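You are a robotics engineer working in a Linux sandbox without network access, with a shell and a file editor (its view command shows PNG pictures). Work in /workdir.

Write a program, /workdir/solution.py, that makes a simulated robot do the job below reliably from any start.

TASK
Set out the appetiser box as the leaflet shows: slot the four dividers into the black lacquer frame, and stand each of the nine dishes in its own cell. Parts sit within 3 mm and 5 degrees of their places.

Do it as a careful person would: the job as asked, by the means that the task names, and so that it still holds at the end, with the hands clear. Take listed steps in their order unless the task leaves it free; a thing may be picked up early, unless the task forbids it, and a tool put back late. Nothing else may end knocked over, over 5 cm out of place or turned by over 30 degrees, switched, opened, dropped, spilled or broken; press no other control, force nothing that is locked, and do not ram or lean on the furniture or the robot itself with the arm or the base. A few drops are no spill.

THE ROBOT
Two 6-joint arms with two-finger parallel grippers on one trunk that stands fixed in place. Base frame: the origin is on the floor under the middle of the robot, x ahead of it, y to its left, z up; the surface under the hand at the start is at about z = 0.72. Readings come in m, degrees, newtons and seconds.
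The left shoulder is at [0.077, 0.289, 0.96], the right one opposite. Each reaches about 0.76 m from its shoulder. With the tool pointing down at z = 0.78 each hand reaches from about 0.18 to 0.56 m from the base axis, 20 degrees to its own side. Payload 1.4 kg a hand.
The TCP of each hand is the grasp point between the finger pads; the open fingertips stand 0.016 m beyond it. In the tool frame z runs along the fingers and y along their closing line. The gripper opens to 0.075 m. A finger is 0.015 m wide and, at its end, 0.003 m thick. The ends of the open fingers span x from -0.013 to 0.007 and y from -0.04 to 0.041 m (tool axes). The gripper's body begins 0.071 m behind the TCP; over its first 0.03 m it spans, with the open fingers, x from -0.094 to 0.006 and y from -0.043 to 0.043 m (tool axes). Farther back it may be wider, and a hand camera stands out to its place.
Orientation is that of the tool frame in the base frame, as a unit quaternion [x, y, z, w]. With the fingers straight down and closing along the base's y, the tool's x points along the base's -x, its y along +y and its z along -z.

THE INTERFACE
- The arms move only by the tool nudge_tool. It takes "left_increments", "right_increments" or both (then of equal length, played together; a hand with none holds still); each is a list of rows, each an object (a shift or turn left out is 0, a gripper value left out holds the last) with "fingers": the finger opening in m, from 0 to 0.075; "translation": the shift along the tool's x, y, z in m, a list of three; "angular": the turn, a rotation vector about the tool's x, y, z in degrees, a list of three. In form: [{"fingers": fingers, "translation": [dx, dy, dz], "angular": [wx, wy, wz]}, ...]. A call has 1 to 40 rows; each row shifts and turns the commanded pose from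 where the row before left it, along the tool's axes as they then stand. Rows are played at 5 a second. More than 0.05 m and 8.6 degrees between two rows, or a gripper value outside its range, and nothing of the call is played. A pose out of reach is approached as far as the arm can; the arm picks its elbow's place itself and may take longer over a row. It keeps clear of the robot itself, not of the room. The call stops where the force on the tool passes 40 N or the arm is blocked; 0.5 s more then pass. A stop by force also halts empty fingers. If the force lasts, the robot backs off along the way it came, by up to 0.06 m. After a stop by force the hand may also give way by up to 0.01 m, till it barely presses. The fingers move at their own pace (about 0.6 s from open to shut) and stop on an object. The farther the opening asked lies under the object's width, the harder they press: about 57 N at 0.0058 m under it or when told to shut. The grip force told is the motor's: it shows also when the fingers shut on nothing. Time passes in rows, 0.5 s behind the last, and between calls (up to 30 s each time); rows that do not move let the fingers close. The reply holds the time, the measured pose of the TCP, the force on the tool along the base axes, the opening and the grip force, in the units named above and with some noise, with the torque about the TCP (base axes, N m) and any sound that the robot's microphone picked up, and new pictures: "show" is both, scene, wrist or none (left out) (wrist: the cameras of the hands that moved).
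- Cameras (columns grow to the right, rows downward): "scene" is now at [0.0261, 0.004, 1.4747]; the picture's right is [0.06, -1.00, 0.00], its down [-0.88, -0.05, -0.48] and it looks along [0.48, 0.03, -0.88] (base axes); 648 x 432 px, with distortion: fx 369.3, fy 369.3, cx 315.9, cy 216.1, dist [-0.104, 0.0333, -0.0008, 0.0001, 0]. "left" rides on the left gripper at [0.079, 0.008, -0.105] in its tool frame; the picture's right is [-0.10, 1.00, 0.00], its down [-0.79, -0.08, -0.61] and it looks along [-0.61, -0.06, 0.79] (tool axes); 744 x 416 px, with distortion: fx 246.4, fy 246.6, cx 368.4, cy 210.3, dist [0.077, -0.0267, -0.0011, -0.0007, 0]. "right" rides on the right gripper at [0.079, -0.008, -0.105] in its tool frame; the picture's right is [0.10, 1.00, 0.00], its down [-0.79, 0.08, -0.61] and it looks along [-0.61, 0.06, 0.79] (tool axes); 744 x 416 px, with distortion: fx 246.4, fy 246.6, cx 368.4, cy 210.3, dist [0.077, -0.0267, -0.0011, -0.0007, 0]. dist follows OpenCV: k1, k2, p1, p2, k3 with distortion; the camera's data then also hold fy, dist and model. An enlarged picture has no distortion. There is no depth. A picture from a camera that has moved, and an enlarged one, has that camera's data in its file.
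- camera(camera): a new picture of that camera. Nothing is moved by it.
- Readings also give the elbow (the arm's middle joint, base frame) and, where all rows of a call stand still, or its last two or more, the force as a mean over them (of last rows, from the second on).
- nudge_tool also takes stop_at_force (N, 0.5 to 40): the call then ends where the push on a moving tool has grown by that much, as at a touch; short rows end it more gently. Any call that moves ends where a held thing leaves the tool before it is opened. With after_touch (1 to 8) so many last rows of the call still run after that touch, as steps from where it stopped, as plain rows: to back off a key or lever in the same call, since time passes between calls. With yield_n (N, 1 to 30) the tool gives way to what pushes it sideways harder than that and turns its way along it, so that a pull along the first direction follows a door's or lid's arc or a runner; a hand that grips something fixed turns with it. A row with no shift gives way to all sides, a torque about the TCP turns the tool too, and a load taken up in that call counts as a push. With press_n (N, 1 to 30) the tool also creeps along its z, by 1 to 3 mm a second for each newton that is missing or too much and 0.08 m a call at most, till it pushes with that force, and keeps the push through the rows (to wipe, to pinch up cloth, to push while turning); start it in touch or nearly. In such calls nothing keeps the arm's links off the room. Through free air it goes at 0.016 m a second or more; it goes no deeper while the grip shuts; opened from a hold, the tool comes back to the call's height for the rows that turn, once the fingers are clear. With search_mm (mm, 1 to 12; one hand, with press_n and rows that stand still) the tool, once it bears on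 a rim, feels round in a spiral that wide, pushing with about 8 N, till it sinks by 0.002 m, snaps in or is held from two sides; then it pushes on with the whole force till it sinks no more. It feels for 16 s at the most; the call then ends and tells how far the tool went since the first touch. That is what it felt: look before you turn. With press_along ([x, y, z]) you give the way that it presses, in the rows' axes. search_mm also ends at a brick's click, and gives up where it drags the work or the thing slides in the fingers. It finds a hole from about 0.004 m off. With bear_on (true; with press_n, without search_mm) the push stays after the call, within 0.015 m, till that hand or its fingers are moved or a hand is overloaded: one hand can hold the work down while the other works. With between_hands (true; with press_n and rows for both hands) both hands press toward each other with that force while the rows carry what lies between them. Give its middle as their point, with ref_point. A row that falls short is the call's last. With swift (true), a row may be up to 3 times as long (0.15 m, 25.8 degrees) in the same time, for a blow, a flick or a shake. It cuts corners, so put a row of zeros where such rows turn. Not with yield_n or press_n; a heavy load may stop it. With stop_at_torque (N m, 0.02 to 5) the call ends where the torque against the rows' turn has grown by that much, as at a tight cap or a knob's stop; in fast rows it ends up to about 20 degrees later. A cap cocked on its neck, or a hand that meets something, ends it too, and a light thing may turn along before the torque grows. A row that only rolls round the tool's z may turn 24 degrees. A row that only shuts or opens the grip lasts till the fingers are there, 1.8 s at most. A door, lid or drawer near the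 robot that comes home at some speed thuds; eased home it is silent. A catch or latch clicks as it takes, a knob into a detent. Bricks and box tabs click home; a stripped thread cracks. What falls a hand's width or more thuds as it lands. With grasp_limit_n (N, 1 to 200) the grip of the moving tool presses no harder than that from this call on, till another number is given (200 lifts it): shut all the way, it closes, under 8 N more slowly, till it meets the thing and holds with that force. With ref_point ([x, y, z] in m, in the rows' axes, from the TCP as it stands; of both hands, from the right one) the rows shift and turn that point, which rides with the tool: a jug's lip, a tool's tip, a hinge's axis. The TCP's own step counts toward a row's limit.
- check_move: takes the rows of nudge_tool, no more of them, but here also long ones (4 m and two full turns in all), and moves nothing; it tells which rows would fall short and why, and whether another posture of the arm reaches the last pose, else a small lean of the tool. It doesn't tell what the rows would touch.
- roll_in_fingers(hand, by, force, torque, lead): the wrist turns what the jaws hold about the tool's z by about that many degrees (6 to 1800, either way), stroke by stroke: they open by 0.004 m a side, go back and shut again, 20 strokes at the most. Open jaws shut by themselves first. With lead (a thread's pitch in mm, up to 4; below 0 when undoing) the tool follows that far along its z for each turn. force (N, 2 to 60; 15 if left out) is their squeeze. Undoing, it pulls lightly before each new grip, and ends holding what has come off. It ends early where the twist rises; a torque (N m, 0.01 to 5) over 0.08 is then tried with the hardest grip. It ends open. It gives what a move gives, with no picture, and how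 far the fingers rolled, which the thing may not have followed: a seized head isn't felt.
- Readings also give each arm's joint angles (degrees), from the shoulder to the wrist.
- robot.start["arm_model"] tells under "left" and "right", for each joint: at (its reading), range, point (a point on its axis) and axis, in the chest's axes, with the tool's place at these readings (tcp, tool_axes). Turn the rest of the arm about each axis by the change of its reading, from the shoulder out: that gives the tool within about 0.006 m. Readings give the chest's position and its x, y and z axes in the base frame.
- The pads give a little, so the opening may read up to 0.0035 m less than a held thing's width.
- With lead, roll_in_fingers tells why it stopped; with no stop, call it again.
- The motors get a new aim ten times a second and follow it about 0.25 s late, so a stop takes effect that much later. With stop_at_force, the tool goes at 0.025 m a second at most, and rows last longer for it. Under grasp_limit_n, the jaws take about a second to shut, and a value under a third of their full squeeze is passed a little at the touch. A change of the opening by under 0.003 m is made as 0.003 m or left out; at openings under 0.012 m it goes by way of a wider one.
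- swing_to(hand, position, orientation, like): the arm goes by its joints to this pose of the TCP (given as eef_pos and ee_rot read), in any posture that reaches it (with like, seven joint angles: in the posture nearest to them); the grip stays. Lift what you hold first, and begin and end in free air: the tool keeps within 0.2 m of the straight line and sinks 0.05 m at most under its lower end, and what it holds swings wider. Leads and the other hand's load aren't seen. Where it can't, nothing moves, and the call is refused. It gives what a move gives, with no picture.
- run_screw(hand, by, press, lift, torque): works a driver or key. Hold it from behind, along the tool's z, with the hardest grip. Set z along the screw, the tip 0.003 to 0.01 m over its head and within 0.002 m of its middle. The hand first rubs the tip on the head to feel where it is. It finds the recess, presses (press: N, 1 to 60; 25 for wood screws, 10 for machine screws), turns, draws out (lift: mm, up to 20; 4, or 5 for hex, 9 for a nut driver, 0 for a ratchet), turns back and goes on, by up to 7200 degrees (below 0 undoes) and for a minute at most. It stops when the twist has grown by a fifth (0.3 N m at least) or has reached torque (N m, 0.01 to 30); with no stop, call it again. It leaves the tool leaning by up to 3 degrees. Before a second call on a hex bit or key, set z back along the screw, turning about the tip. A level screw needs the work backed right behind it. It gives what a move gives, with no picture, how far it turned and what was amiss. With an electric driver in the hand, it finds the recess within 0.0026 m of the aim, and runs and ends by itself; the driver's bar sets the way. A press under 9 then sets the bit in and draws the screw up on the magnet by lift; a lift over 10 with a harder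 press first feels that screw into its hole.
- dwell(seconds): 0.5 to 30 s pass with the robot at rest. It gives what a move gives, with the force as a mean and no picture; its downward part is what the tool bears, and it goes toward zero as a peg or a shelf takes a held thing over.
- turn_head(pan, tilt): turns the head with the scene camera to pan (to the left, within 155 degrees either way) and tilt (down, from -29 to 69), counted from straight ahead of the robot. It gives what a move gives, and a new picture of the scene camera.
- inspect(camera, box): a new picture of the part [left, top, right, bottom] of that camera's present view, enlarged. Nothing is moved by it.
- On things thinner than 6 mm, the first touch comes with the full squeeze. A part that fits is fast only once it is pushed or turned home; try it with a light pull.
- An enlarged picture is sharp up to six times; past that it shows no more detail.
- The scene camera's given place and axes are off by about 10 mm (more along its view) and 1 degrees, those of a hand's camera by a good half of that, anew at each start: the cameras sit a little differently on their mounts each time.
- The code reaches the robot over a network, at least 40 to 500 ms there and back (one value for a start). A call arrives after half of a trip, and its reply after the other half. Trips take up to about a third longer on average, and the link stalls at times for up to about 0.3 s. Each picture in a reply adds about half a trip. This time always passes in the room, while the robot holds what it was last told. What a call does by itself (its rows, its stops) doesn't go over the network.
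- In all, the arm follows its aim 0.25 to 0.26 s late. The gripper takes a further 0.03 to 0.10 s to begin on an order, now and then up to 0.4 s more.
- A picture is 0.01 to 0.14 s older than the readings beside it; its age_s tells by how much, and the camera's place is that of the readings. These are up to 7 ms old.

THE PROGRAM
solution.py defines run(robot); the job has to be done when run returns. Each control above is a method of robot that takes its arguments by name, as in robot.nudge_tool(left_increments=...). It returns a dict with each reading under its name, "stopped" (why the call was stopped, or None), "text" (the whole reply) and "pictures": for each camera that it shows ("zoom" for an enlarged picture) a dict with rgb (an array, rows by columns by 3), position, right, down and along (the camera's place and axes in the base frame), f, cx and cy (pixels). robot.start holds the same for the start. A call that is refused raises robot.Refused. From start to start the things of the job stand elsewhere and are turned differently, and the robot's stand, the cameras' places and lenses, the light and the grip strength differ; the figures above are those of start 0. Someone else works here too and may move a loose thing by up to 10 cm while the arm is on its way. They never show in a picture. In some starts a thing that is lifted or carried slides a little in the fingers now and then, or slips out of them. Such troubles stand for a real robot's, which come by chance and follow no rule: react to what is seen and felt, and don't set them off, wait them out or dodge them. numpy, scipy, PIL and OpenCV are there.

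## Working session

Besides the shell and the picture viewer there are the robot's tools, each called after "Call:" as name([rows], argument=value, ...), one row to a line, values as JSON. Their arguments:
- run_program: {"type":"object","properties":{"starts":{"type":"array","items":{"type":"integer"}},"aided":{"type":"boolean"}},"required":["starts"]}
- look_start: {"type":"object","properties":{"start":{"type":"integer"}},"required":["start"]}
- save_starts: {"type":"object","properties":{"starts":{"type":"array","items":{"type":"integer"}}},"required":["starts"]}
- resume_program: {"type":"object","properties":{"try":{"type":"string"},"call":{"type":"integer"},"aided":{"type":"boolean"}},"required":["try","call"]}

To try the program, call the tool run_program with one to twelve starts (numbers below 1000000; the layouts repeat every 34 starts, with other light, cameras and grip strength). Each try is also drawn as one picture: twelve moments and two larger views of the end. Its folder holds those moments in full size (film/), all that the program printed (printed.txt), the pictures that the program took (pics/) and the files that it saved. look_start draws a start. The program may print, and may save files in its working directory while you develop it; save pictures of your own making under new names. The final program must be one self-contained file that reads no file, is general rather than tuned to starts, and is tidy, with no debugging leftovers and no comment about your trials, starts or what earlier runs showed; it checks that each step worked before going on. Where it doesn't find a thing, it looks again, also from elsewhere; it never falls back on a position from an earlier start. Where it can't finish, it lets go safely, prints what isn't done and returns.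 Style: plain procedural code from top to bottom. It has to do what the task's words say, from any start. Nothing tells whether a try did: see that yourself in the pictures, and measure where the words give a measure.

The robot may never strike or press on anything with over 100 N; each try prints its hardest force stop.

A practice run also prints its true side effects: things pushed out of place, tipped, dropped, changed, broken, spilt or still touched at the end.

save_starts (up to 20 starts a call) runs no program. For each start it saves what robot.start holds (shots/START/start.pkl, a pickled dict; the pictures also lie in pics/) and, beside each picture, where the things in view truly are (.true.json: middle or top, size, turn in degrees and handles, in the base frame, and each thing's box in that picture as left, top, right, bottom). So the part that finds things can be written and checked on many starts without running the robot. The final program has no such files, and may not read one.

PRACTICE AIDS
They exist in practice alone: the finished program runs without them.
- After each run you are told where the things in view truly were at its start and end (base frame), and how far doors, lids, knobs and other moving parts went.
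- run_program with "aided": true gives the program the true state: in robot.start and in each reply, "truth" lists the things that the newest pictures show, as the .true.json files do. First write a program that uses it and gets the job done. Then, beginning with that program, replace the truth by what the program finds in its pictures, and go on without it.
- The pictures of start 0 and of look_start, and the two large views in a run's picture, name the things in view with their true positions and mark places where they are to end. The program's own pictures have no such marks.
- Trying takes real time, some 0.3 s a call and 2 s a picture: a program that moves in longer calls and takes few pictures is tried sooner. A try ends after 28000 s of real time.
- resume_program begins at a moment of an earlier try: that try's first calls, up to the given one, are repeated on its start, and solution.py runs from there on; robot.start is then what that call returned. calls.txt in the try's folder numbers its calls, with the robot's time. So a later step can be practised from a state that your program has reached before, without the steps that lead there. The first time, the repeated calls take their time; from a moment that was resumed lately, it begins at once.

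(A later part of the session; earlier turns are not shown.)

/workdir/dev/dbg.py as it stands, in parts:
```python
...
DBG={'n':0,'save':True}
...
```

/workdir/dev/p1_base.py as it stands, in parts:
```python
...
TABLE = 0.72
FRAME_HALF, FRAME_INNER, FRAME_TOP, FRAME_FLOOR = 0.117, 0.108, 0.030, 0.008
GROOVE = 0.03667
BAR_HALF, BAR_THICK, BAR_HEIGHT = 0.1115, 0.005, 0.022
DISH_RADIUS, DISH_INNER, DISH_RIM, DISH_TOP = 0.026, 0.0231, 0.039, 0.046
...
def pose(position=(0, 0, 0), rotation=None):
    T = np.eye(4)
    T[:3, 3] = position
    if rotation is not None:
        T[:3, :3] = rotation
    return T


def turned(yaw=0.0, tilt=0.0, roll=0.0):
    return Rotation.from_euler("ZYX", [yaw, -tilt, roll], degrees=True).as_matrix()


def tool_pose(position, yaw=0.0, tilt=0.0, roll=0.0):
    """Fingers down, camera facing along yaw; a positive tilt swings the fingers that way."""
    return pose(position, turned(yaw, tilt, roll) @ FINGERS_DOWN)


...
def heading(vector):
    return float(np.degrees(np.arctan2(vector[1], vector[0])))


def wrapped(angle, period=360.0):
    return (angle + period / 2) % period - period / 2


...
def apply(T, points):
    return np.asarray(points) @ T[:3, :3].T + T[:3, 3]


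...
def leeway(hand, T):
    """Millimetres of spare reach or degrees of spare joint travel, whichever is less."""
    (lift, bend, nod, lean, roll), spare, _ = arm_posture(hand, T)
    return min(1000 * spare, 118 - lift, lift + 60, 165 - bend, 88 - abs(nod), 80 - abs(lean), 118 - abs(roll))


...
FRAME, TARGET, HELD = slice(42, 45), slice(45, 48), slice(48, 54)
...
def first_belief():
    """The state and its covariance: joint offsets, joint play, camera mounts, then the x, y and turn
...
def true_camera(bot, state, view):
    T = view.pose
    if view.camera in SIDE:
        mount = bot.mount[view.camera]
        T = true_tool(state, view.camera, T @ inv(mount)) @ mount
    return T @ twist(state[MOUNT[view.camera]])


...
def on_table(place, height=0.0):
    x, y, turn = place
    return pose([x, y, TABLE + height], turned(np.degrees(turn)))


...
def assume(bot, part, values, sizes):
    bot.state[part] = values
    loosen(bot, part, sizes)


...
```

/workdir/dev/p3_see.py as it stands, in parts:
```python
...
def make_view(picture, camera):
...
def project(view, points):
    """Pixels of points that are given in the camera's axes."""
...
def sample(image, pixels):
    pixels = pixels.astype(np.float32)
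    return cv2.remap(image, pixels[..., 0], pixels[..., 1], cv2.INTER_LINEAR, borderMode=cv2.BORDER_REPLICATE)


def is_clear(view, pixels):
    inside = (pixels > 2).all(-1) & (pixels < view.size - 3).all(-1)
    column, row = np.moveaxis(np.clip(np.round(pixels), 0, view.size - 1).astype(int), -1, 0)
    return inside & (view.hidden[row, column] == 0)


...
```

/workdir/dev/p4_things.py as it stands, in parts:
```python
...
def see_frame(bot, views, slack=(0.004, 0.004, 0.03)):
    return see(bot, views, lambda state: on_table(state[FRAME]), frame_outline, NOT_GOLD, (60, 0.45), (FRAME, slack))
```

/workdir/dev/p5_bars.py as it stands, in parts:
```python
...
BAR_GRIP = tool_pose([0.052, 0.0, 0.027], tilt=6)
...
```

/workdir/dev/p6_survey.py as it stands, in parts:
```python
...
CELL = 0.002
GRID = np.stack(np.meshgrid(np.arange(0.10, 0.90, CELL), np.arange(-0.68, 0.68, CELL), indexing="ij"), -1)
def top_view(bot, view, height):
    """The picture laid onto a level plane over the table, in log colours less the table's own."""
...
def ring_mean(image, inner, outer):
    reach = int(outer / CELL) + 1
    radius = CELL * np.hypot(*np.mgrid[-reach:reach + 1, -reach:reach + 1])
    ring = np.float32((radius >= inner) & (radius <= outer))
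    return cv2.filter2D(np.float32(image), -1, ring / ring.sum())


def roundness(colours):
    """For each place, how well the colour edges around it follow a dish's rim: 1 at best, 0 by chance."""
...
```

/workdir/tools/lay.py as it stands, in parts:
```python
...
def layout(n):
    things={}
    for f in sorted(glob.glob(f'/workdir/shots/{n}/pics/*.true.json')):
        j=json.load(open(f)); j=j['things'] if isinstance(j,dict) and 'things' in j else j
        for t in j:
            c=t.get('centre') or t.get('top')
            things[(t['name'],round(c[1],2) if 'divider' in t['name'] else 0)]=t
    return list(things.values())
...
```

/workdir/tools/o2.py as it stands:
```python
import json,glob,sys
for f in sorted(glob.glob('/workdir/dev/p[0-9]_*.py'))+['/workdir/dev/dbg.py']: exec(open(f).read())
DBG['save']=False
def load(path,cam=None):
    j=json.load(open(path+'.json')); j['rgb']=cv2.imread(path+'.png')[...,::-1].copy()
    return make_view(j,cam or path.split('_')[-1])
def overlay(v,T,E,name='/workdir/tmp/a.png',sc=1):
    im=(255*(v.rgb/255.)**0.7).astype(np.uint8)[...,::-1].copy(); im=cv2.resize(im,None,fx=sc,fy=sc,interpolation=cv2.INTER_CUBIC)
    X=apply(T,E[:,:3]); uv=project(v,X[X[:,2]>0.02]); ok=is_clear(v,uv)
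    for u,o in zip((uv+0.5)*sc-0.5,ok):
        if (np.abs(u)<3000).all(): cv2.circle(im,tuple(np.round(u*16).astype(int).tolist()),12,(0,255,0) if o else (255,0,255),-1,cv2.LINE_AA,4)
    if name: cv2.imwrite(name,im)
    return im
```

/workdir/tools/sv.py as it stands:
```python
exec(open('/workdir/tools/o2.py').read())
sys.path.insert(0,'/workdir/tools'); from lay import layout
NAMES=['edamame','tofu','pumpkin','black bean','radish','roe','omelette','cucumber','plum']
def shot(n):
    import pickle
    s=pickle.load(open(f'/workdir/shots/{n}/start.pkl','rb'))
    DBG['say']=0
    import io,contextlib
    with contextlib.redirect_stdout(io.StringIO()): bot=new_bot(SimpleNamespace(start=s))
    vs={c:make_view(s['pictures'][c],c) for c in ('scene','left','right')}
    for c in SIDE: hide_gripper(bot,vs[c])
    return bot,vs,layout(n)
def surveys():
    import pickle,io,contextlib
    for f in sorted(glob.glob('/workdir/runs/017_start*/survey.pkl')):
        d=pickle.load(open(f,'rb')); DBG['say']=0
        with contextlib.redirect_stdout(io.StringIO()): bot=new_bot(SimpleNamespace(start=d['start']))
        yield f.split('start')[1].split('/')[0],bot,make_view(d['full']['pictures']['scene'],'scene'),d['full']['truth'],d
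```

```bash
cd /workdir && cat > tmp/t2.py <<'E'
exec(open('/workdir/tools/sv.py').read())
import pickle
OPP=np.array([[1/3,1/3,1/3],[1,-1,0],[.5,.5,-1]])
rows=[]
def gather(tag,bot,v,L,tol):
    col,valid=top_view(bot,v,DISH_RIM)
    sc=roundness(col)*(ring_mean(valid,0,0.03)>0.9)
    pk=np.argwhere((sc==cv2.dilate(sc,np.ones((21,21))))&(sc>0.3))
    f=np.dstack([ring_mean(col,0,.014)@OPP.T,ring_mean(col,.019,.025)@OPP.T,ring_mean(col,.034,.044)@OPP.T])[pk[:,0],pk[:,1]]
    xy=GRID[pk[:,0],pk[:,1]]; s=sc[pk[:,0],pk[:,1]]
    T=np.array([([t for t in L if t['name'].startswith(k)] or [{'centre':[9,9]}])[0]['centre'][:2] for k in NAMES])
    dd=norm(xy[:,None]-T,axis=2)
    for i in range(len(pk)):
        k=dd[i].argmin(); lab=k if dd[i,k]<tol and s[i]>=s[dd[:,k]<tol].max() else -1
        rows.append((tag,v.camera,lab,s[i],xy[i],f[i]))
for n,bot,v,L,d in surveys():
    gather('s'+n,bot,v,L,0.045)
    for z in d['zooms']: gather('z'+n,bot,make_view(z['pictures']['zoom'],'scene'),L,0.045)
for n in range(38):
    bot,vs,L=shot(n)
    for c in vs: gather(f'p{n}',bot,vs[c],L,0.035)
pickle.dump(rows,open('/workdir/tmp/rows.pkl','wb'))
E
python3 tmp/t2.py; cat > tmp/t3.py <<'E'
import pickle,numpy as np
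np.set_printoptions(precision=2,suppress=True,linewidth=170)
rows=pickle.load(open('/workdir/tmp/rows.pkl','rb'))
for sel,name in ((lambda r:r[0][0]=='s','survey'),(lambda r:r[0][0]=='z','zoom'),(lambda r:r[0][0]=='p' and r[1]=='scene','shots'),(lambda r:r[1]!='scene','wrist')):
    R=[r for r in rows if sel(r) and r[2]>=0 and r[3]>0.45]
    print(name,len(R),'score pct',np.percentile([r[3] for r in rows if sel(r) and r[2]>=0],[1,5,25,50]))
    res=[]
    for k in range(9):
        F=np.array([r[5] for r in R if r[2]==k]); res.append(F-np.median(F,0))
        if name in('survey','wrist'): print(k,np.median(F,0)[:6],F.std(0)[:6])
    res=np.vstack(res); print('sd',res.std(0)); 
    if name=='survey': print(np.corrcoef(res.T))
E
python3 tmp/t3.py
```

```text
survey 108 score pct [0.53 0.58 0.67 0.74]
0 [-0.53 -0.43  0.38 -0.22 -0.09 -0.07] [0.09 0.04 0.06 0.15 0.02 0.05]
1 [ 0.18 -0.07 -0.11 -0.8  -0.14 -0.45] [0.16 0.04 0.07 0.28 0.06 0.14]
2 [-0.65  0.35  1.2  -1.07 -0.14  0.41] [0.08 0.03 0.08 0.15 0.04 0.1 ]
3 [-1.27  0.08  0.01 -0.69  0.12  0.64] [0.1  0.03 0.08 0.1  0.03 0.08]
4 [ 0.17 -0.04 -0.12 -0.64  0.3   0.15] [0.13 0.02 0.04 0.19 0.07 0.05]
5 [-0.81  0.81  0.86 -1.25  0.55  0.5 ] [0.19 0.07 0.08 0.26 0.09 0.08]
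6 [-0.32  0.13  0.86 -1.16  0.29  0.53] [0.22 0.03 0.05 0.28 0.05 0.14]
7 [-0.06 -0.17  0.15 -0.56  0.15  0.03] [0.42 0.04 0.05 0.42 0.04 0.05]
8 [-0.7   0.67  0.09 -0.77 -0.35 -0.29] [0.09 0.06 0.03 0.14 0.11 0.07]
sd [0.2  0.04 0.07 0.24 0.06 0.09 0.2  0.04 0.06]
[[ 1.   -0.45 -0.27  0.79 -0.09  0.08  0.87 -0.32 -0.36]
 [-0.45  1.    0.47 -0.39  0.21 -0.04 -0.33  0.27  0.38]
 [-0.27  0.47  1.   -0.32  0.23  0.3  -0.18  0.25  0.37]
 [ 0.79 -0.39 -0.32  1.   -0.19  0.06  0.76 -0.31 -0.38]
 [-0.09  0.21  0.23 -0.19  1.    0.48 -0.1  -0.11  0.03]
 [ 0.08 -0.04  0.3   0.06  0.48  1.    0.14 -0.09  0.11]
 [ 0.87 -0.33 -0.18  0.76 -0.1   0.14  1.   -0.28 -0.32]
 [-0.32  0.27  0.25 -0.31 -0.11 -0.09 -0.28  1.    0.8 ]
 [-0.36  0.38  0.37 -0.38  0.03  0.11 -0.32  0.8   1.  ]]
zoom 204 score pct [0.42 0.68 0.74 0.77]
sd [0.15 0.05 0.07 0.16 0.06 0.09 0.15 0.04 0.05]
shots 278 score pct [0.32 0.39 0.62 0.69]
sd [0.22 0.07 0.12 0.25 0.08 0.12 0.21 0.05 0.1 ]
wrist 364 score pct [0.33 0.41 0.63 0.72]
0 [-0.65 -0.47  0.42 -0.25 -0.1  -0.1 ] [0.19 0.04 0.05 0.22 0.03 0.04]
1 [ 0.22 -0.09 -0.13 -0.76 -0.24 -0.6 ] [0.18 0.07 0.15 0.27 0.07 0.13]
2 [-0.74  0.35  1.17 -1.13 -0.29  0.24] [0.19 0.04 0.16 0.2  0.1  0.12]
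3 [-1.36  0.04 -0.12 -0.73  0.11  0.73] [0.23 0.07 0.08 0.27 0.06 0.21]
4 [ 0.17 -0.04 -0.11 -0.97  0.48  0.24] [0.33 0.18 0.14 0.34 0.13 0.09]
5 [-0.81  0.86  0.89 -1.36  0.43  0.3 ] [0.25 0.17 0.21 0.3  0.12 0.13]
6 [-0.42  0.13  0.89 -1.15  0.31  0.42] [0.2  0.03 0.08 0.22 0.06 0.14]
7 [-0.17 -0.19  0.17 -0.68  0.19  0.  ] [0.3  0.06 0.08 0.32 0.07 0.07]
8 [-0.79  0.77  0.13 -0.89 -0.6  -0.43] [0.14 0.06 0.05 0.18 0.16 0.09]
sd [0.24 0.1  0.12 0.27 0.09 0.12 0.2  0.05 0.07]
```

```bash
cd /workdir && cat > tmp/t4.py <<'E'
import pickle,numpy as np
from numpy.linalg import inv
np.set_printoptions(precision=2,suppress=True,linewidth=170)
rows=pickle.load(open('/workdir/tmp/rows.pkl','rb'))
P=np.array([np.median([r[5][:6] for r in rows if r[2]==k and r[3]>0.55],0) for k in range(9)]).round(2); print(P.tolist())
def dist(f):
    out=[]
    for p in P:
        sh=np.array([1,0,0,1,0,0.]); b=p*[0,0,0,0,1,1]
        C=np.diag(np.square([.10,.04,.06,.14,.05,.07]))+.3**2*np.outer(sh,sh)+.12**2*np.outer(p,p)+.2**2*np.outer(b,b)
        out.append(np.sqrt((f-p)@inv(C)@(f-p)))
    return np.array(out)
for sel,name in ((lambda r:r[0][0]=='s','survey'),(lambda r:r[0][0]=='z','zoom'),(lambda r:r[0][0]=='p' and r[1]=='scene','shots'),(lambda r:r[1]!='scene','wrist')):
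    R=[r for r in rows if sel(r) and r[2]>=0 and r[3]>0.5]
    D=np.array([dist(r[5][:6]) for r in R]); own=D[range(len(R)),[r[2] for r in R]]; D[range(len(R)),[r[2] for r in R]]=99
    print(name,'own',np.percentile(own,[50,90,99,100]),'2nd',np.percentile(D.min(1),[0,1,10]),'wrong',(D.min(1)<own).sum())
    N=[(dist(r[5][:6]).min(),r[3],r[0],r[4].round(2).tolist(),int(dist(r[5][:6]).argmin())) for r in rows if sel(r) and r[2]<0]
    N.sort(key=lambda t:t[0]-12*t[1]); print('  cost true',np.percentile(own-12*np.array([r[3] for r in R]),[50,90,99,100]),'false',[(round(float(t[0]-12*t[1]),1),round(float(t[1]),2),t[2],t[3],t[4]) for t in N[:5]])
E
python3 tmp/t4.py
```

```text
[[-0.58, -0.47, 0.43, -0.23, -0.1, -0.1], [0.22, -0.08, -0.12, -0.98, -0.23, -0.6], [-0.72, 0.36, 1.18, -1.18, -0.24, 0.31], [-1.36, 0.06, -0.1, -0.79, 0.13, 0.74], [0.18, -0.04, -0.12, -0.91, 0.47, 0.23], [-0.81, 0.87, 0.9, -1.44, 0.51, 0.37], [-0.39, 0.14, 0.88, -1.18, 0.32, 0.45], [-0.12, -0.19, 0.17, -0.65, 0.2, 0.0], [-0.76, 0.74, 0.11, -0.87, -0.58, -0.42]]
survey own [1.97 3.72 5.42 5.86] 2nd [5.57 5.65 6.43] wrong 0
  cost true [-6.61 -4.78 -3.16 -2.3 ] false [(-0.2, 0.5, 's98', [0.81, -0.09], 3), (0.0, 0.33, 's87', [0.54, 0.2], 4), (0.1, 0.43, 's73', [0.8, -0.05], 3), (0.2, 0.41, 's101', [0.57, -0.68], 1), (0.4, 0.4, 's68', [0.51, -0.03], 3)]
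zoom own [1.91 3.03 5.54 5.89] 2nd [6.55 6.71 8.14] wrong 0
  cost true [-7.35 -6.07 -3.45 -1.39] false [(-0.4, 0.5, 'z93', [0.82, -0.02], 1), (-0.4, 0.53, 'z73', [0.8, -0.08], 1), (-0.4, 0.5, 'z93', [0.74, 0.0], 3), (-0.3, 0.51, 'z87', [0.8, -0.1], 1), (-0.3, 0.51, 'z87', [0.8, -0.07], 3)]
shots own [2.07 3.97 6.9  8.72] 2nd [5.22 5.82 6.53] wrong 2
  cost true [-6.34 -3.9  -1.36  1.24] false [(-2.0, 0.57, 'p26', [0.25, -0.07], 3), (-1.9, 0.5, 'p10', [0.37, 0.19], 1), (-1.6, 0.48, 'p35', [0.4, 0.35], 4), (-1.2, 0.51, 'p25', [0.7, 0.26], 1), (-0.4, 0.54, 'p19', [0.42, 0.32], 1)]
wrist own [ 1.96  3.48  4.97 23.86] 2nd [4.18 6.06 7.1 ] wrong 2
  cost true [-6.68 -4.33 -1.83 17.6 ] false [(-7.3, 0.72, 'p33', [0.31, -0.34], 4), (-7.1, 0.72, 'p1', [0.37, -0.26], 3), (-7.1, 0.79, 'p14', [0.5, -0.16], 8), (-7.0, 0.76, 'p5', [0.36, 0.04], 6), (-6.9, 0.77, 'p24', [0.68, -0.21], 5)]
```

```bash
cd /workdir && cat > tmp/t5.py <<'E'
exec(open('/workdir/tools/sv.py').read())
ims=[]
def crop(bot,v,L):
    col,valid=top_view(bot,v,0.024)
    B=np.array([t['centre'] for t in L if 'divider' in t['name']]); c=B.mean(0)
    i,j=int((c[0]-0.10)/CELL),int((c[1]+0.68)/CELL)
    im=np.clip(np.exp(col[i-75:i+75,j-70:j+70])*[190,170,140],0,255).astype(np.uint8)[::-1,::-1,::-1]
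    return cv2.resize(im,None,fx=1.3,fy=1.3)
for n,bot,v,L,d in surveys():
    ims+= [crop(bot,v,L),crop(bot,make_view(d['zooms'][0]['pictures']['zoom'],'scene'),L)]
cv2.imwrite('/workdir/tmp/a.png',np.vstack([np.hstack(ims[i:i+8]) for i in range(0,24,8)]))
E
python3 tmp/t5.py
```

```text
(no output)
```

View /workdir/tmp/a.png

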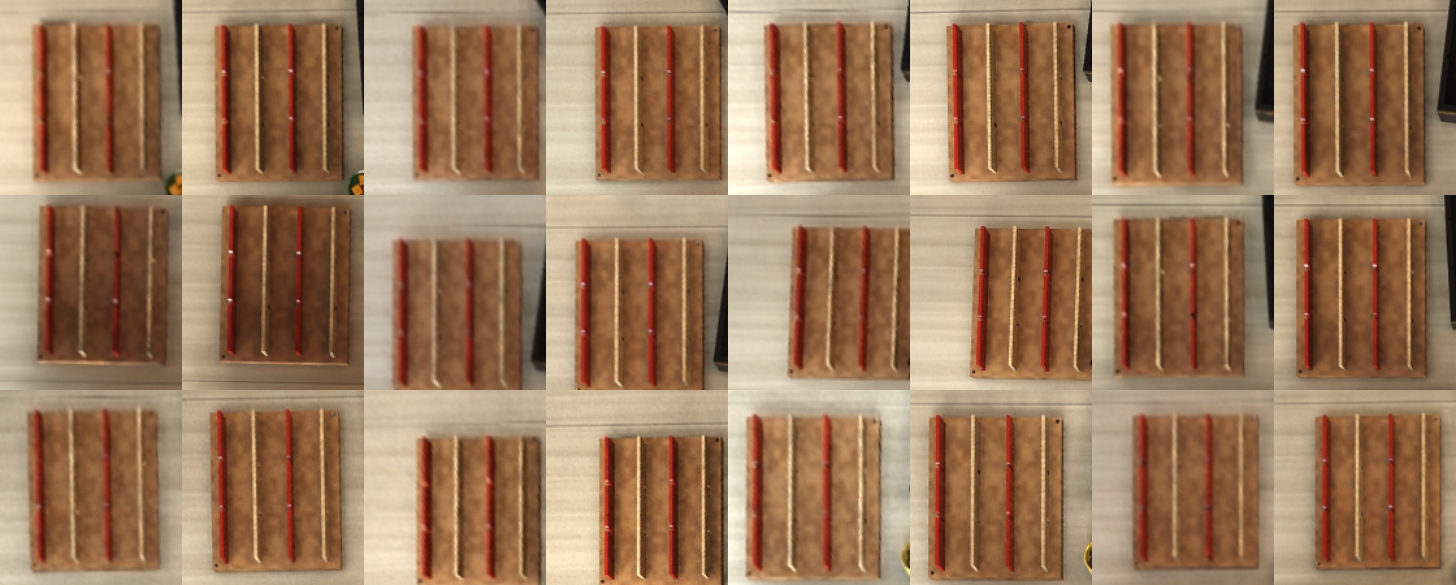

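```bash
cd /workdir && cat > dev/p6_survey.py <<'E'


# ---------------------------------------------------------------- finding things on the table

CELL = 0.002
GRID = np.stack(np.meshgrid(np.arange(0.10, 0.90, CELL), np.arange(-0.68, 0.68, CELL), indexing="ij"), -1)
SHADE_RED_YELLOW = np.array([[1 / 3, 1 / 3, 1 / 3], [1, -1, 0], [0.5, 0.5, -1]])
DISH_COLOURS = {  # lightness, redness and yellowness of the food, then of the bowl; in the leaflet's order
    "edamame": (-0.58, -0.47, 0.43, -0.23, -0.10, -0.10),
    "tofu": (0.22, -0.08, -0.12, -0.90, -0.20, -0.55),
    "pumpkin": (-0.72, 0.36, 1.18, -1.15, -0.22, 0.33),
    "black bean": (-1.33, 0.06, -0.07, -0.77, 0.13, 0.71),
    "radish": (0.18, -0.04, -0.12, -0.83, 0.41, 0.21),
    "roe": (-0.81, 0.86, 0.90, -1.38, 0.51, 0.40),
    "omelette": (-0.39, 0.14, 0.88, -1.18, 0.31, 0.47),
    "cucumber": (-0.12, -0.19, 0.17, -0.63, 0.19, 0.01),
    "plum": (-0.76, 0.73, 0.11, -0.85, -0.50, -0.38)}
BAR_SHOWS_IN = {"red": (1.0, -1.0, 0.0), "pale": (-0.5, 1.2, 0.3)}


def top_view(bot, view, height):
    """The picture laid onto a level plane over the table, in log colours less the table's own."""
    points = apply(inv(true_camera(bot, bot.state, view)), np.dstack([GRID, np.full(GRID.shape[:2], TABLE + height)]))
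    pixels = project(view, points)
    valid = is_clear(view, pixels) & (norm(points[..., :2], axis=2) < 1.75 * points[..., 2])
    colours = sample(np.log(view.rgb.astype(np.float32) + 10), pixels)
    middle = valid & (np.abs(GRID - [0.55, 0]) < [0.24, 0.56]).all(2)
    bright = colours[middle] if middle.any() else colours[0]
    bright = bright[bright.sum(1) >= np.percentile(bright.sum(1), 35)]
    return (colours - np.median(bright, 0)) * valid[..., None], valid


def peaks(score, least, apart):
    """Grid indices of the local maxima, best first."""
    size = 2 * int(apart / CELL) + 1
    found = np.argwhere((score > least) & (score == cv2.dilate(score, np.ones((size, size)))))
    return tuple(found[np.argsort(-score[tuple(found.T)])].T)


def ring_mean(image, inner, outer):
    reach = int(outer / CELL) + 1
    radius = CELL * np.hypot(*np.mgrid[-reach:reach + 1, -reach:reach + 1])
    ring = np.float32((radius >= inner) & (radius <= outer))
    return cv2.filter2D(np.float32(image), -1, ring / ring.sum())


def strip_means(image, turn, length, width, offsets):
    """For each place, the means over turned strips that lie at offsets (along, across) from it."""
    axes, reach = turned(turn)[:2, :2], int(length / 2 / CELL) + 3
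    local = CELL * np.moveaxis(np.mgrid[-reach:reach + 1, -reach:reach + 1], 0, -1) @ axes
    strip = np.clip(([length / 2, width / 2] - np.abs(local)) / CELL + 0.5, 0, 1).prod(2)
    mean = cv2.filter2D(np.float32(image), -1, strip / strip.sum())
    return [cv2.warpAffine(mean, np.c_[np.eye(2), -(axes @ offset)[::-1] / CELL], mean.shape[::-1]) for offset in offsets]


def roundness(colours):
    """For each place, how well the colour edges around it follow a dish's rim: 1 at best, 0 by chance."""
    gx, gy = (cv2.Sobel(colours, -1, *order, scale=1 / 8) for order in ((0, 1), (1, 0)))
    energy = (gx * gx + gy * gy).sum(2) + 0.06**2
    x, y = CELL * np.mgrid[-15:16, -15:16]
    ring = np.exp(-0.5 * ((np.hypot(x, y) - 0.0235) / 0.0025) ** 2 + 2j * np.arctan2(y, x))
    ring /= np.abs(ring).sum()
    return (cv2.filter2D((gx * gx - gy * gy).sum(2) / energy, -1, ring.real)
            + cv2.filter2D(2 * (gx * gy).sum(2) / energy, -1, ring.imag))


def colour_distance(seen, colours):
    """In standard deviations, allowing for shade, for contrast and for how much of the bowl shows."""
    colours = np.array(colours)
    ways = np.array([0.3 * np.array([1, 0, 0, 1, 0, 0]), 0.12 * colours, 0.2 * colours * [0, 0, 0, 0, 1, 1]])
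    cov = ways.T @ ways + np.diag(np.square([0.10, 0.04, 0.06, 0.14, 0.05, 0.07]))
    return np.sqrt((((seen - colours) @ inv(cov)) * (seen - colours)).sum(1))


def find_dishes(bot, view, foot=0.0):
    """The dishes that the picture shows: for each name, where it stands and how sure that is."""
    colours, valid = top_view(bot, view, foot + DISH_RIM)
    round_ = roundness(colours) * (ring_mean(valid, 0, 0.028) > 0.8)
    spots = peaks(round_, 0.3, 0.024)
    seen = np.hstack([ring_mean(colours, *ring)[spots] @ SHADE_RED_YELLOW.T for ring in ((0, 0.014), (0.019, 0.025))])
    sure = np.array([12 * round_[spots] - colour_distance(seen, c) for c in DISH_COLOURS.values()])
    names = list(DISH_COLOURS)
    return {names[i]: (GRID[spots][j], sure[i, j])
            for i, j in zip(*linear_sum_assignment(-np.maximum(sure, 0))) if sure[i, j] > 1.0}


def find_frame(bot, view):
    """The x, y and turn of the dark square, or None."""
    colours, valid = top_view(bot, view, FRAME_TOP / 2)
    dark = np.clip(-colours.mean(2) - 0.5, 0, 1) + 0.5 * ~valid
    turns, scores = np.arange(-45, 45, 3), []
    for turn in turns:
        sides = []
        for wall in (turn, turn + 90):
            a, b, c, d = strip_means(dark, wall, 0.21, 0.014, [(0, -0.138), (0, -0.104), (0, 0.104), (0, 0.138)])
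            sides += [b - a, c - d]
        scores.append(np.mean(sides, 0) + np.min(sides, 0))
    turn, *spot = np.unravel_index(np.argmax(scores), np.shape(scores))
    debug_value('frame score', np.max(scores))
    return np.r_[GRID[tuple(spot)], np.radians(turns[turn])] if np.max(scores) > 0.7 else None


def find_bars(bot, view, colour, turns=np.arange(-12, 13, 2)):
    """The x, y and turn of the middle of each upright divider of that colour."""
    signal = top_view(bot, view, BAR_HEIGHT)[0] @ BAR_SHOWS_IN[colour]
    scores = []
    for turn in turns:
        line, left, right = strip_means(signal, turn, 0.02, 0.004, [(0, 0), (0, 0.012), (0, -0.012)])
        ridge = np.clip((line - np.maximum(left, right)) / 0.25, 0, 1)
        whole, = strip_means(ridge, turn, 2 * BAR_HALF, 0.002, [(0, 0)])
        ahead, behind = strip_means(ridge, turn, 0.03, 0.002, [(BAR_HALF + 0.02, 0), (-BAR_HALF - 0.02, 0)])
        scores.append(whole - 0.25 * (ahead + behind))
    score, turn, bars = np.max(scores, 0), turns[np.argmax(scores, 0)], []
    for spot in zip(*peaks(score, 0.4, 0.02)):
        if all(np.abs((GRID[spot] - bar[:2]) @ turned(turn[spot])[:2, :2] / [0.22, 0.03]).max() > 1 for bar in bars):
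            bars.append(np.r_[GRID[spot], np.radians(turn[spot]), score[spot]])
    return bars


def find_table_edge(bot, view):
    """How far ahead the table begins."""
    colours, _ = top_view(bot, view, 0.0)
    like_table = np.exp(-np.square(colours @ SHADE_RED_YELLOW.T / [0.9, 0.15, 0.25]).sum(2))
    rows = np.percentile(like_table[:, np.abs(GRID[0, :, 1]) < 0.4], 60, axis=1)
    return GRID[np.argmin(np.cumsum(rows - 0.4)), 0, 0]
E
cat >> dev/dbg.py <<'E'
def debug_value(k,v): DBG[k]=v
E
cat > tmp/t6.py <<'E'
exec(open('/workdir/tools/sv.py').read())
import time
for n,bot,v,L,d in surveys():
    t0=time.time(); f=find_frame(bot,v); t1=time.time()
    F=[t for t in L if 'frame' in t['name']][0]
    assume(bot,FRAME,f,[0.015,0.015,0.05]); ok=see_frame(bot,[v]); g=bot.state[FRAME].copy()
    # tie to truth to mimic the wrist calibration
    bot.state,bot.cov=first_belief(); assume(bot,FRAME,[*F['centre'][:2],np.radians(wrapped(F['yaw'],90))],[0.002,0.002,0.005]); see_frame(bot,[v])
    D=find_dishes(bot,v); e=[norm(D[k][0]-[t for t in L if t['name'].startswith(k)][0]['centre'][:2]) for k in D]
    t2=time.time(); s=''
    for c in ('red','pale'):
        B=find_bars(bot,v,c); T=np.array([t['centre'][:2] for t in L if t['name']==c+' divider'])
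        s+=' | '+' '.join(f"{(1000*(b[:2]-T[norm(T-b[:2],axis=1).argmin()])).round().astype(int)}{b[3]:.2f}" for b in B)
    print(n,f"sc {DBG['frame score']:.2f}",((f[:2]-g[:2])*1000).round(),np.degrees(f[2]-g[2]).round(),ok,len(D),f"{max(e)*1000:.0f}mm sure {min(x[1] for x in D.values()):.1f}",s,'edge',round(find_table_edge(bot,v)-[t for t in L if 'divider' in t['name']][0]['centre'][0],3),f"{t1-t0:.1f}s {time.time()-t2:.1f}s")
E
python3 tmp/t6.py
```

```text
101 sc 1.99 [ 2. -6.] -0.0 True 9 9mm sure 2.6  | [-2  0]0.98 [-2  0]0.98 [ 246 -840]0.76 [-134 -838]0.72 | [ 450 -420]0.99 [0 6]0.98 [2 6]0.93 [ 440 -364]0.59 [ -2 -34]0.55 [ 428 -334]0.51 [ 32 -42]0.50 [ -58 -922]0.47 edge -0.172 1.1s 1.1s
68 sc 1.99 [ 8. -9.] 1.0 True 9 9mm sure 2.9  | [-4  0]0.98 [-6 -4]0.98 [-146 -838]0.81 [ 240 -838]0.76 | [ 434 -364]1.00 [0 6]0.98 [0 6]0.96 [ 438 -308]0.69 [ 436 -278]0.62 [  0 -32]0.47 edge -0.252 1.0s 1.2s
73 sc 1.97 [-8.  4.] 0.0 True 9 9mm sure 4.3  | [-10 -12]0.99 [ -6 -14]0.98 [376 230]0.97 [-138 -840]0.77 [ 202 -846]0.76 [ 74 222]0.74 | [4 0]0.98 [ 2 -4]0.98 [ 404 -418]0.74 [ 390 -360]0.47 [124 -40]0.46 [ 408 -330]0.42 edge -0.246 1.0s 1.2s
76 sc 1.96 [ 4. -7.] 1.0 True 9 8mm sure 5.3  | [-10   0]0.98 [0 4]0.97 [ 230 -840]0.83 [-144 -840]0.71 | [ 2 10]0.96 [-2  8]0.96 [ 352 -292]0.70 [ -2 -30]0.64 [ 32 -40]0.48 [ 322 -238]0.46 [ 176 -822]0.42 edge -0.256 1.0s 1.1s
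80 sc 1.86 [ 4. -3.] 1.0 True 9 5mm sure 3.8  | [-10  -6]0.98 [-6 -2]0.95 [ 250 -832]0.73 [-140 -834]0.71 [ -4 -66]0.49 | [0 4]0.96 [2 4]0.94 [ 400 -432]0.78 [ 448 -318]0.44 [ 414 -376]0.42 edge 0.13 1.0s 1.2s
81 sc 1.95 [-6. -3.] 1.0 True 9 11mm sure 4.0  | [-14  -2]0.98 [-12  -2]0.98 [-144 -846]0.77 [ 258 -844]0.73 | [ 354 -280]1.00 [-2  8]0.97 [0 6]0.96 [ 358 -220]0.62 [-32 -40]0.60 [ 358 -158]0.59 [ -8 -30]0.52 [358 -56]0.41 edge -0.258 1.0s 1.1s
87 sc 1.85 [ -5. -11.] 2.0 True 9 4mm sure 5.6  | [-10  -8]0.99 [ 0 -4]0.99 [ 230 -834]0.83 [-140 -834]0.82 [304 230]0.60 [ 60 230]0.46 | [0 2]0.98 [0 2]0.98 [ 340 -392]0.80 [ -2 -36]0.74 [ 322 -336]0.53 edge -0.252 1.1s 1.1s
89 sc 1.96 [ 5. -3.] 0.0 True 9 10mm sure 4.2  | [-10  -2]0.97 [-10   2]0.96 [ 270 -838]0.81 [-134 -840]0.73 [  0 -62]0.45 | [-2  8]0.94 [0 6]0.94 [ 354 -268]0.79 [-128  418]0.51 [ 350 -210]0.47 [  4 -32]0.45 [384  70]0.41 edge -0.174 1.0s 1.2s
92 sc 1.94 [ 6. -4.] 2.0 True 9 6mm sure 5.8  | [-4  2]0.98 [0 2]0.97 [ 344 -840]0.78 [  54 -838]0.74 [ -8 -64]0.49 [ -34 -650]0.40 | [-2  6]0.96 [0 8]0.95 [-32 -30]0.43 edge -0.258 1.1s 1.1s
93 sc 1.91 [ 5. -8.] 2.0 True 9 5mm sure 4.9  | [-16  -6]0.98 [-10  -4]0.97 [ 180 -838]0.77 [-126 -842]0.71 | [ 392 -396]1.00 [-6  2]0.98 [-2  6]0.98 [ 402 -338]0.77 [-12 -34]0.55 [ 402 -278]0.52 [ 288 -812]0.42 edge -0.25 1.0s 1.1s
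95 sc 1.92 [2. 1.] -0.0 True 9 10mm sure 4.9  | [-2  6]0.98 [-4  4]0.97 [-144 -844]0.85 [ 230 -848]0.79 | [-4 10]0.94 [-4  8]0.93 [ 302 -368]0.46 edge -0.274 1.0s 1.1s
98 sc 2.00 [-1. -6.] -0.0 True 9 6mm sure 6.2  | [-8 -6]0.98 [-8 -6]0.98 [-136 -834]0.76 [ 254 -832]0.59 [ -8 -68]0.42 | [-2  2]0.98 [0 2]0.98 [ 388 -348]0.70 [ 392 -292]0.49 [362 -30]0.41 edge -0.252 1.0s 1.1s
```

```bash
cd /workdir && python3 - <<'E'
s=open('dev/p6_survey.py').read()
a=s.index('def find_bars'); 
s=s[:a]+'''def find_bars(bot, view, colour):
    """The x, y and turn of the middle of each divider of that colour that stands in the cork rack."""
    mix, least_redness = BAR_SHOWS_IN[colour]
    colours = top_view(bot, view, BAR_HEIGHT)[0]
    turns, scores, beside = np.arange(-12, 13, 2), [], [(0, 0), (0, 0.012), (0, -0.012)]
    for turn in turns:
        line, left, right = strip_means(colours @ mix, turn, 0.02, 0.004, beside)
        ridge = np.clip((line - np.maximum(left, right)) / 0.25, 0, 1)
        line, left, right = strip_means(colours @ SHADE_RED_YELLOW[1], turn, 0.02, 0.004, beside)
        ridge *= np.maximum(line, np.minimum(left, right)) > least_redness
        whole, = strip_means(ridge, turn, 2 * BAR_HALF, 0.002, [(0, 0)])
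        ahead, behind = strip_means(ridge, turn, 0.03, 0.002, [(BAR_HALF + 0.02, 0), (-BAR_HALF - 0.02, 0)])
        scores.append(whole - 0.25 * (ahead + behind))
    score, turn, bars = np.max(scores, 0), turns[np.argmax(scores, 0)], []
    for spot in zip(*peaks(score, 0.4, 0.02)):
        if all(np.abs((GRID[spot] - bar[:2]) @ turned(turn[spot])[:2, :2] / [0.22, 0.04]).max() > 1 for bar in bars):
            bars.append(np.r_[GRID[spot], np.radians(turn[spot]), score[spot]])
    return bars


def find_table_edge(bot, view, nearest):
    """How far ahead the table begins: the first long edge on this side of the nearest thing on it."""
    colours = top_view(bot, view, 0.0)[0][:, np.abs(GRID[0, :, 1]) < 0.4]
    contrast = np.median(norm(colours[8:] - colours[:-8], axis=2), axis=1)
    edges = GRID[:-8, 0, 0][(contrast > 0.6) & (GRID[:-8, 0, 0] < nearest)]
    return edges.max() if len(edges) else nearest
'''
s=s.replace('BAR_SHOWS_IN = {"red": (1.0, -1.0, 0.0), "pale": (-0.5, 1.2, 0.3)}','BAR_SHOWS_IN = {"red": ((1.0, -1.0, 0.0), 0.55), "pale": ((-0.5, 1.2, 0.3), 0.17)}')
open('dev/p6_survey.py','w').write(s)
s=open('tmp/t6.py').read().replace("find_table_edge(bot,v)","find_table_edge(bot,v,min(x[0][0] for x in D.values())-0.026)")
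open('tmp/t6.py','w').write(s)
E
python3 tmp/t6.py
```

```text
101 sc 1.99 [ 2. -6.] -0.0 True 9 9mm sure 2.6  | [-6 -2]1.00 [-4  0]1.00 | [-4  4]1.00 [-6  4]0.99 edge -0.242 1.1s 1.5s
68 sc 1.99 [ 8. -9.] 1.0 True 9 9mm sure 2.9  | [-4 -2]1.00 [-2 -2]1.00 | [-4  4]1.00 [-4  4]1.00 edge -0.25 1.1s 1.6s
73 sc 1.97 [-8.  4.] 0.0 True 9 9mm sure 4.3  | [ -6 -10]1.00 [ -4 -12]1.00 | [-6 -4]0.99 [-6 -6]0.98 edge -0.238 1.1s 1.5s
76 sc 1.96 [ 4. -7.] 1.0 True 9 8mm sure 5.3  | [-8  0]1.00 [-6  2]1.00 | [-6  8]1.00 [-4  8]1.00 edge -0.258 1.1s 1.6s
80 sc 1.86 [ 4. -3.] 1.0 True 9 5mm sure 3.8  | [-6 -4]1.00 [-6 -4]1.00 | [-4  4]1.00 [-4  2]0.98 edge -0.24 1.1s 1.5s
81 sc 1.95 [-6. -3.] 1.0 True 9 11mm sure 4.0  | [-8  0]1.00 [-8  0]1.00 | [-8  4]1.00 [-10   6]1.00 edge -0.252 1.1s 1.5s
87 sc 1.85 [ -5. -11.] 2.0 True 9 4mm sure 5.6  | [-6 -6]1.00 [-6 -8]1.00 | [-6  0]1.00 [-6  0]0.99 edge -0.248 1.2s 1.5s
89 sc 1.96 [ 5. -3.] 0.0 True 9 10mm sure 4.2  | [-8  0]1.00 [-6  0]1.00 | [-6  8]1.00 [-4  6]0.99 edge -0.244 1.0s 1.4s
92 sc 1.94 [ 6. -4.] 2.0 True 9 6mm sure 5.8  | [-6  0]1.00 [-6  0]1.00 | [-6  6]1.00 [-6  6]1.00 edge -0.256 1.0s 1.4s
93 sc 1.91 [ 5. -8.] 2.0 True 9 5mm sure 4.9  | [-10  -4]1.00 [-10  -2]1.00 | [-10   4]0.99 [-6  4]0.99 edge -0.244 1.0s 1.4s
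95 sc 1.92 [2. 1.] -0.0 True 9 10mm sure 4.9  | [-8  2]1.00 [-2  8]1.00 | [-10   8]1.00 [-10   8]1.00 edge -0.25 1.0s 1.4s
98 sc 2.00 [-1. -6.] -0.0 True 9 6mm sure 6.2  | [-6 -4]1.00 [-6 -4]1.00 | [-4  2]1.00 [-6  0]1.00 edge -0.25 1.0s 1.4s
```

```bash
cd /workdir && cat > tmp/t7.py <<'E'
exec(open('/workdir/tools/sv.py').read())
for t in (0,10,20,25,30,40,50,55,60,65):
    rs=[r for r in np.arange(0.1,0.8,0.001) if leeway('right',tool_pose([0.06+r,-0.3,0.76],0,t))>=5 and leeway('right',tool_pose([0.06+r,-0.3,0.83],0,t))>=5]
    r0=[r for r in np.arange(0.1,0.8,0.001) if leeway('right',tool_pose([0.06+r,-0.3,0.76],0,t))>=0]
    print(t,round(rs[0],3),round(rs[-1],3),'zero',round(r0[-1],3))
print('left leeway for bars / right tilt needed for far-left cell')
for x in (0.34,0.36,0.38,0.40,0.42,0.44,0.46):
    row=[]
    for y in (-0.06,-0.04,-0.02,0,0.02,0.04,0.06):
        m=min(leeway('left',on_table([x,y,0])@pose(rotation=turned(a))@pose([-BAR_HALF,o,0.008+h],turned(0,t))@BAR_GRIP) for a in (-90,0) for o in (-GROOVE,GROOVE) for h,t in ((0,0),(0.06,4)))
        p=np.array([x+0.0734,y+0.0734,0.768]); t=min(t for t in range(0,60,1) if leeway('right',tool_pose(p,heading(p-[0.06,-0.3,0]),t))>=10)
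        yaw=65; w=leeway('right',tool_pose(np.array([x,y,0.945])-0.235*turned(yaw)[:,0],yaw,33))
        row.append(f"{m:4.0f}/{t:2d}/{w:3.0f}")
    print(x,' '.join(row))
for n in range(34):
    L=layout(n); r=[min(norm(np.array(t['centre'][:2])-[0.06,s*0.3]) for s in (1,-1)) for t in L if 'dish' in t['name']]
    if max(r)>0.66: print(n,np.round(sorted(r)[-2:],3),end='; ')
E
python3 tmp/t7.py
```

```text
0 0.122 0.476 zero 0.491
10 0.163 0.517 zero 0.533
20 0.207 0.561 zero 0.576
25 0.229 0.582 zero 0.597
30 0.251 0.604 zero 0.618
40 0.292 0.646 zero 0.657
50 0.327 0.684 zero 0.692
55 0.341 0.701 zero 0.708
60 0.355 0.716 zero 0.721
65 0.383 0.727 zero 0.732
left leeway for bars / right tilt needed for far-left cell
0.34   35/ 0/ 25   38/ 2/ 28   41/ 5/ 28   43/ 8/ 28   46/12/ 28   45/15/ 28   41/19/ 29
0.36   33/ 2/ 28   36/ 5/ 31   39/ 8/ 31   42/12/ 31   43/15/ 31   44/18/ 31   45/22/ 32
0.38   31/ 6/ 30   35/ 9/ 33   38/12/ 34   39/15/ 33   41/18/ 33   42/22/ 34   43/25/ 35
0.4   28/10/ 32   32/12/ 35   35/15/ 37   36/18/ 37   38/22/ 37   39/25/ 37   40/28/ 38
0.42   25/13/ 33   28/16/ 36   31/19/ 38   33/22/ 40   35/25/ 40   36/28/ 41   37/32/ 41
0.44   11/17/ 34   22/20/ 36   26/23/ 39   29/26/ 41   31/29/ 44   32/32/ 44   34/35/ 45
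0.46   -5/21/ 34    6/24/ 37   17/26/ 39   24/29/ 41   26/32/ 44   28/36/ 45   30/39/ 47
0 [0.504 0.663]; 8 [0.692 0.729]; 13 [0.646 0.693]; 19 [0.603 0.723]; 21 [0.589 0.675]; 24 [0.621 0.675]; 25 [0.585 0.699]; 27 [0.621 0.663]; 
```

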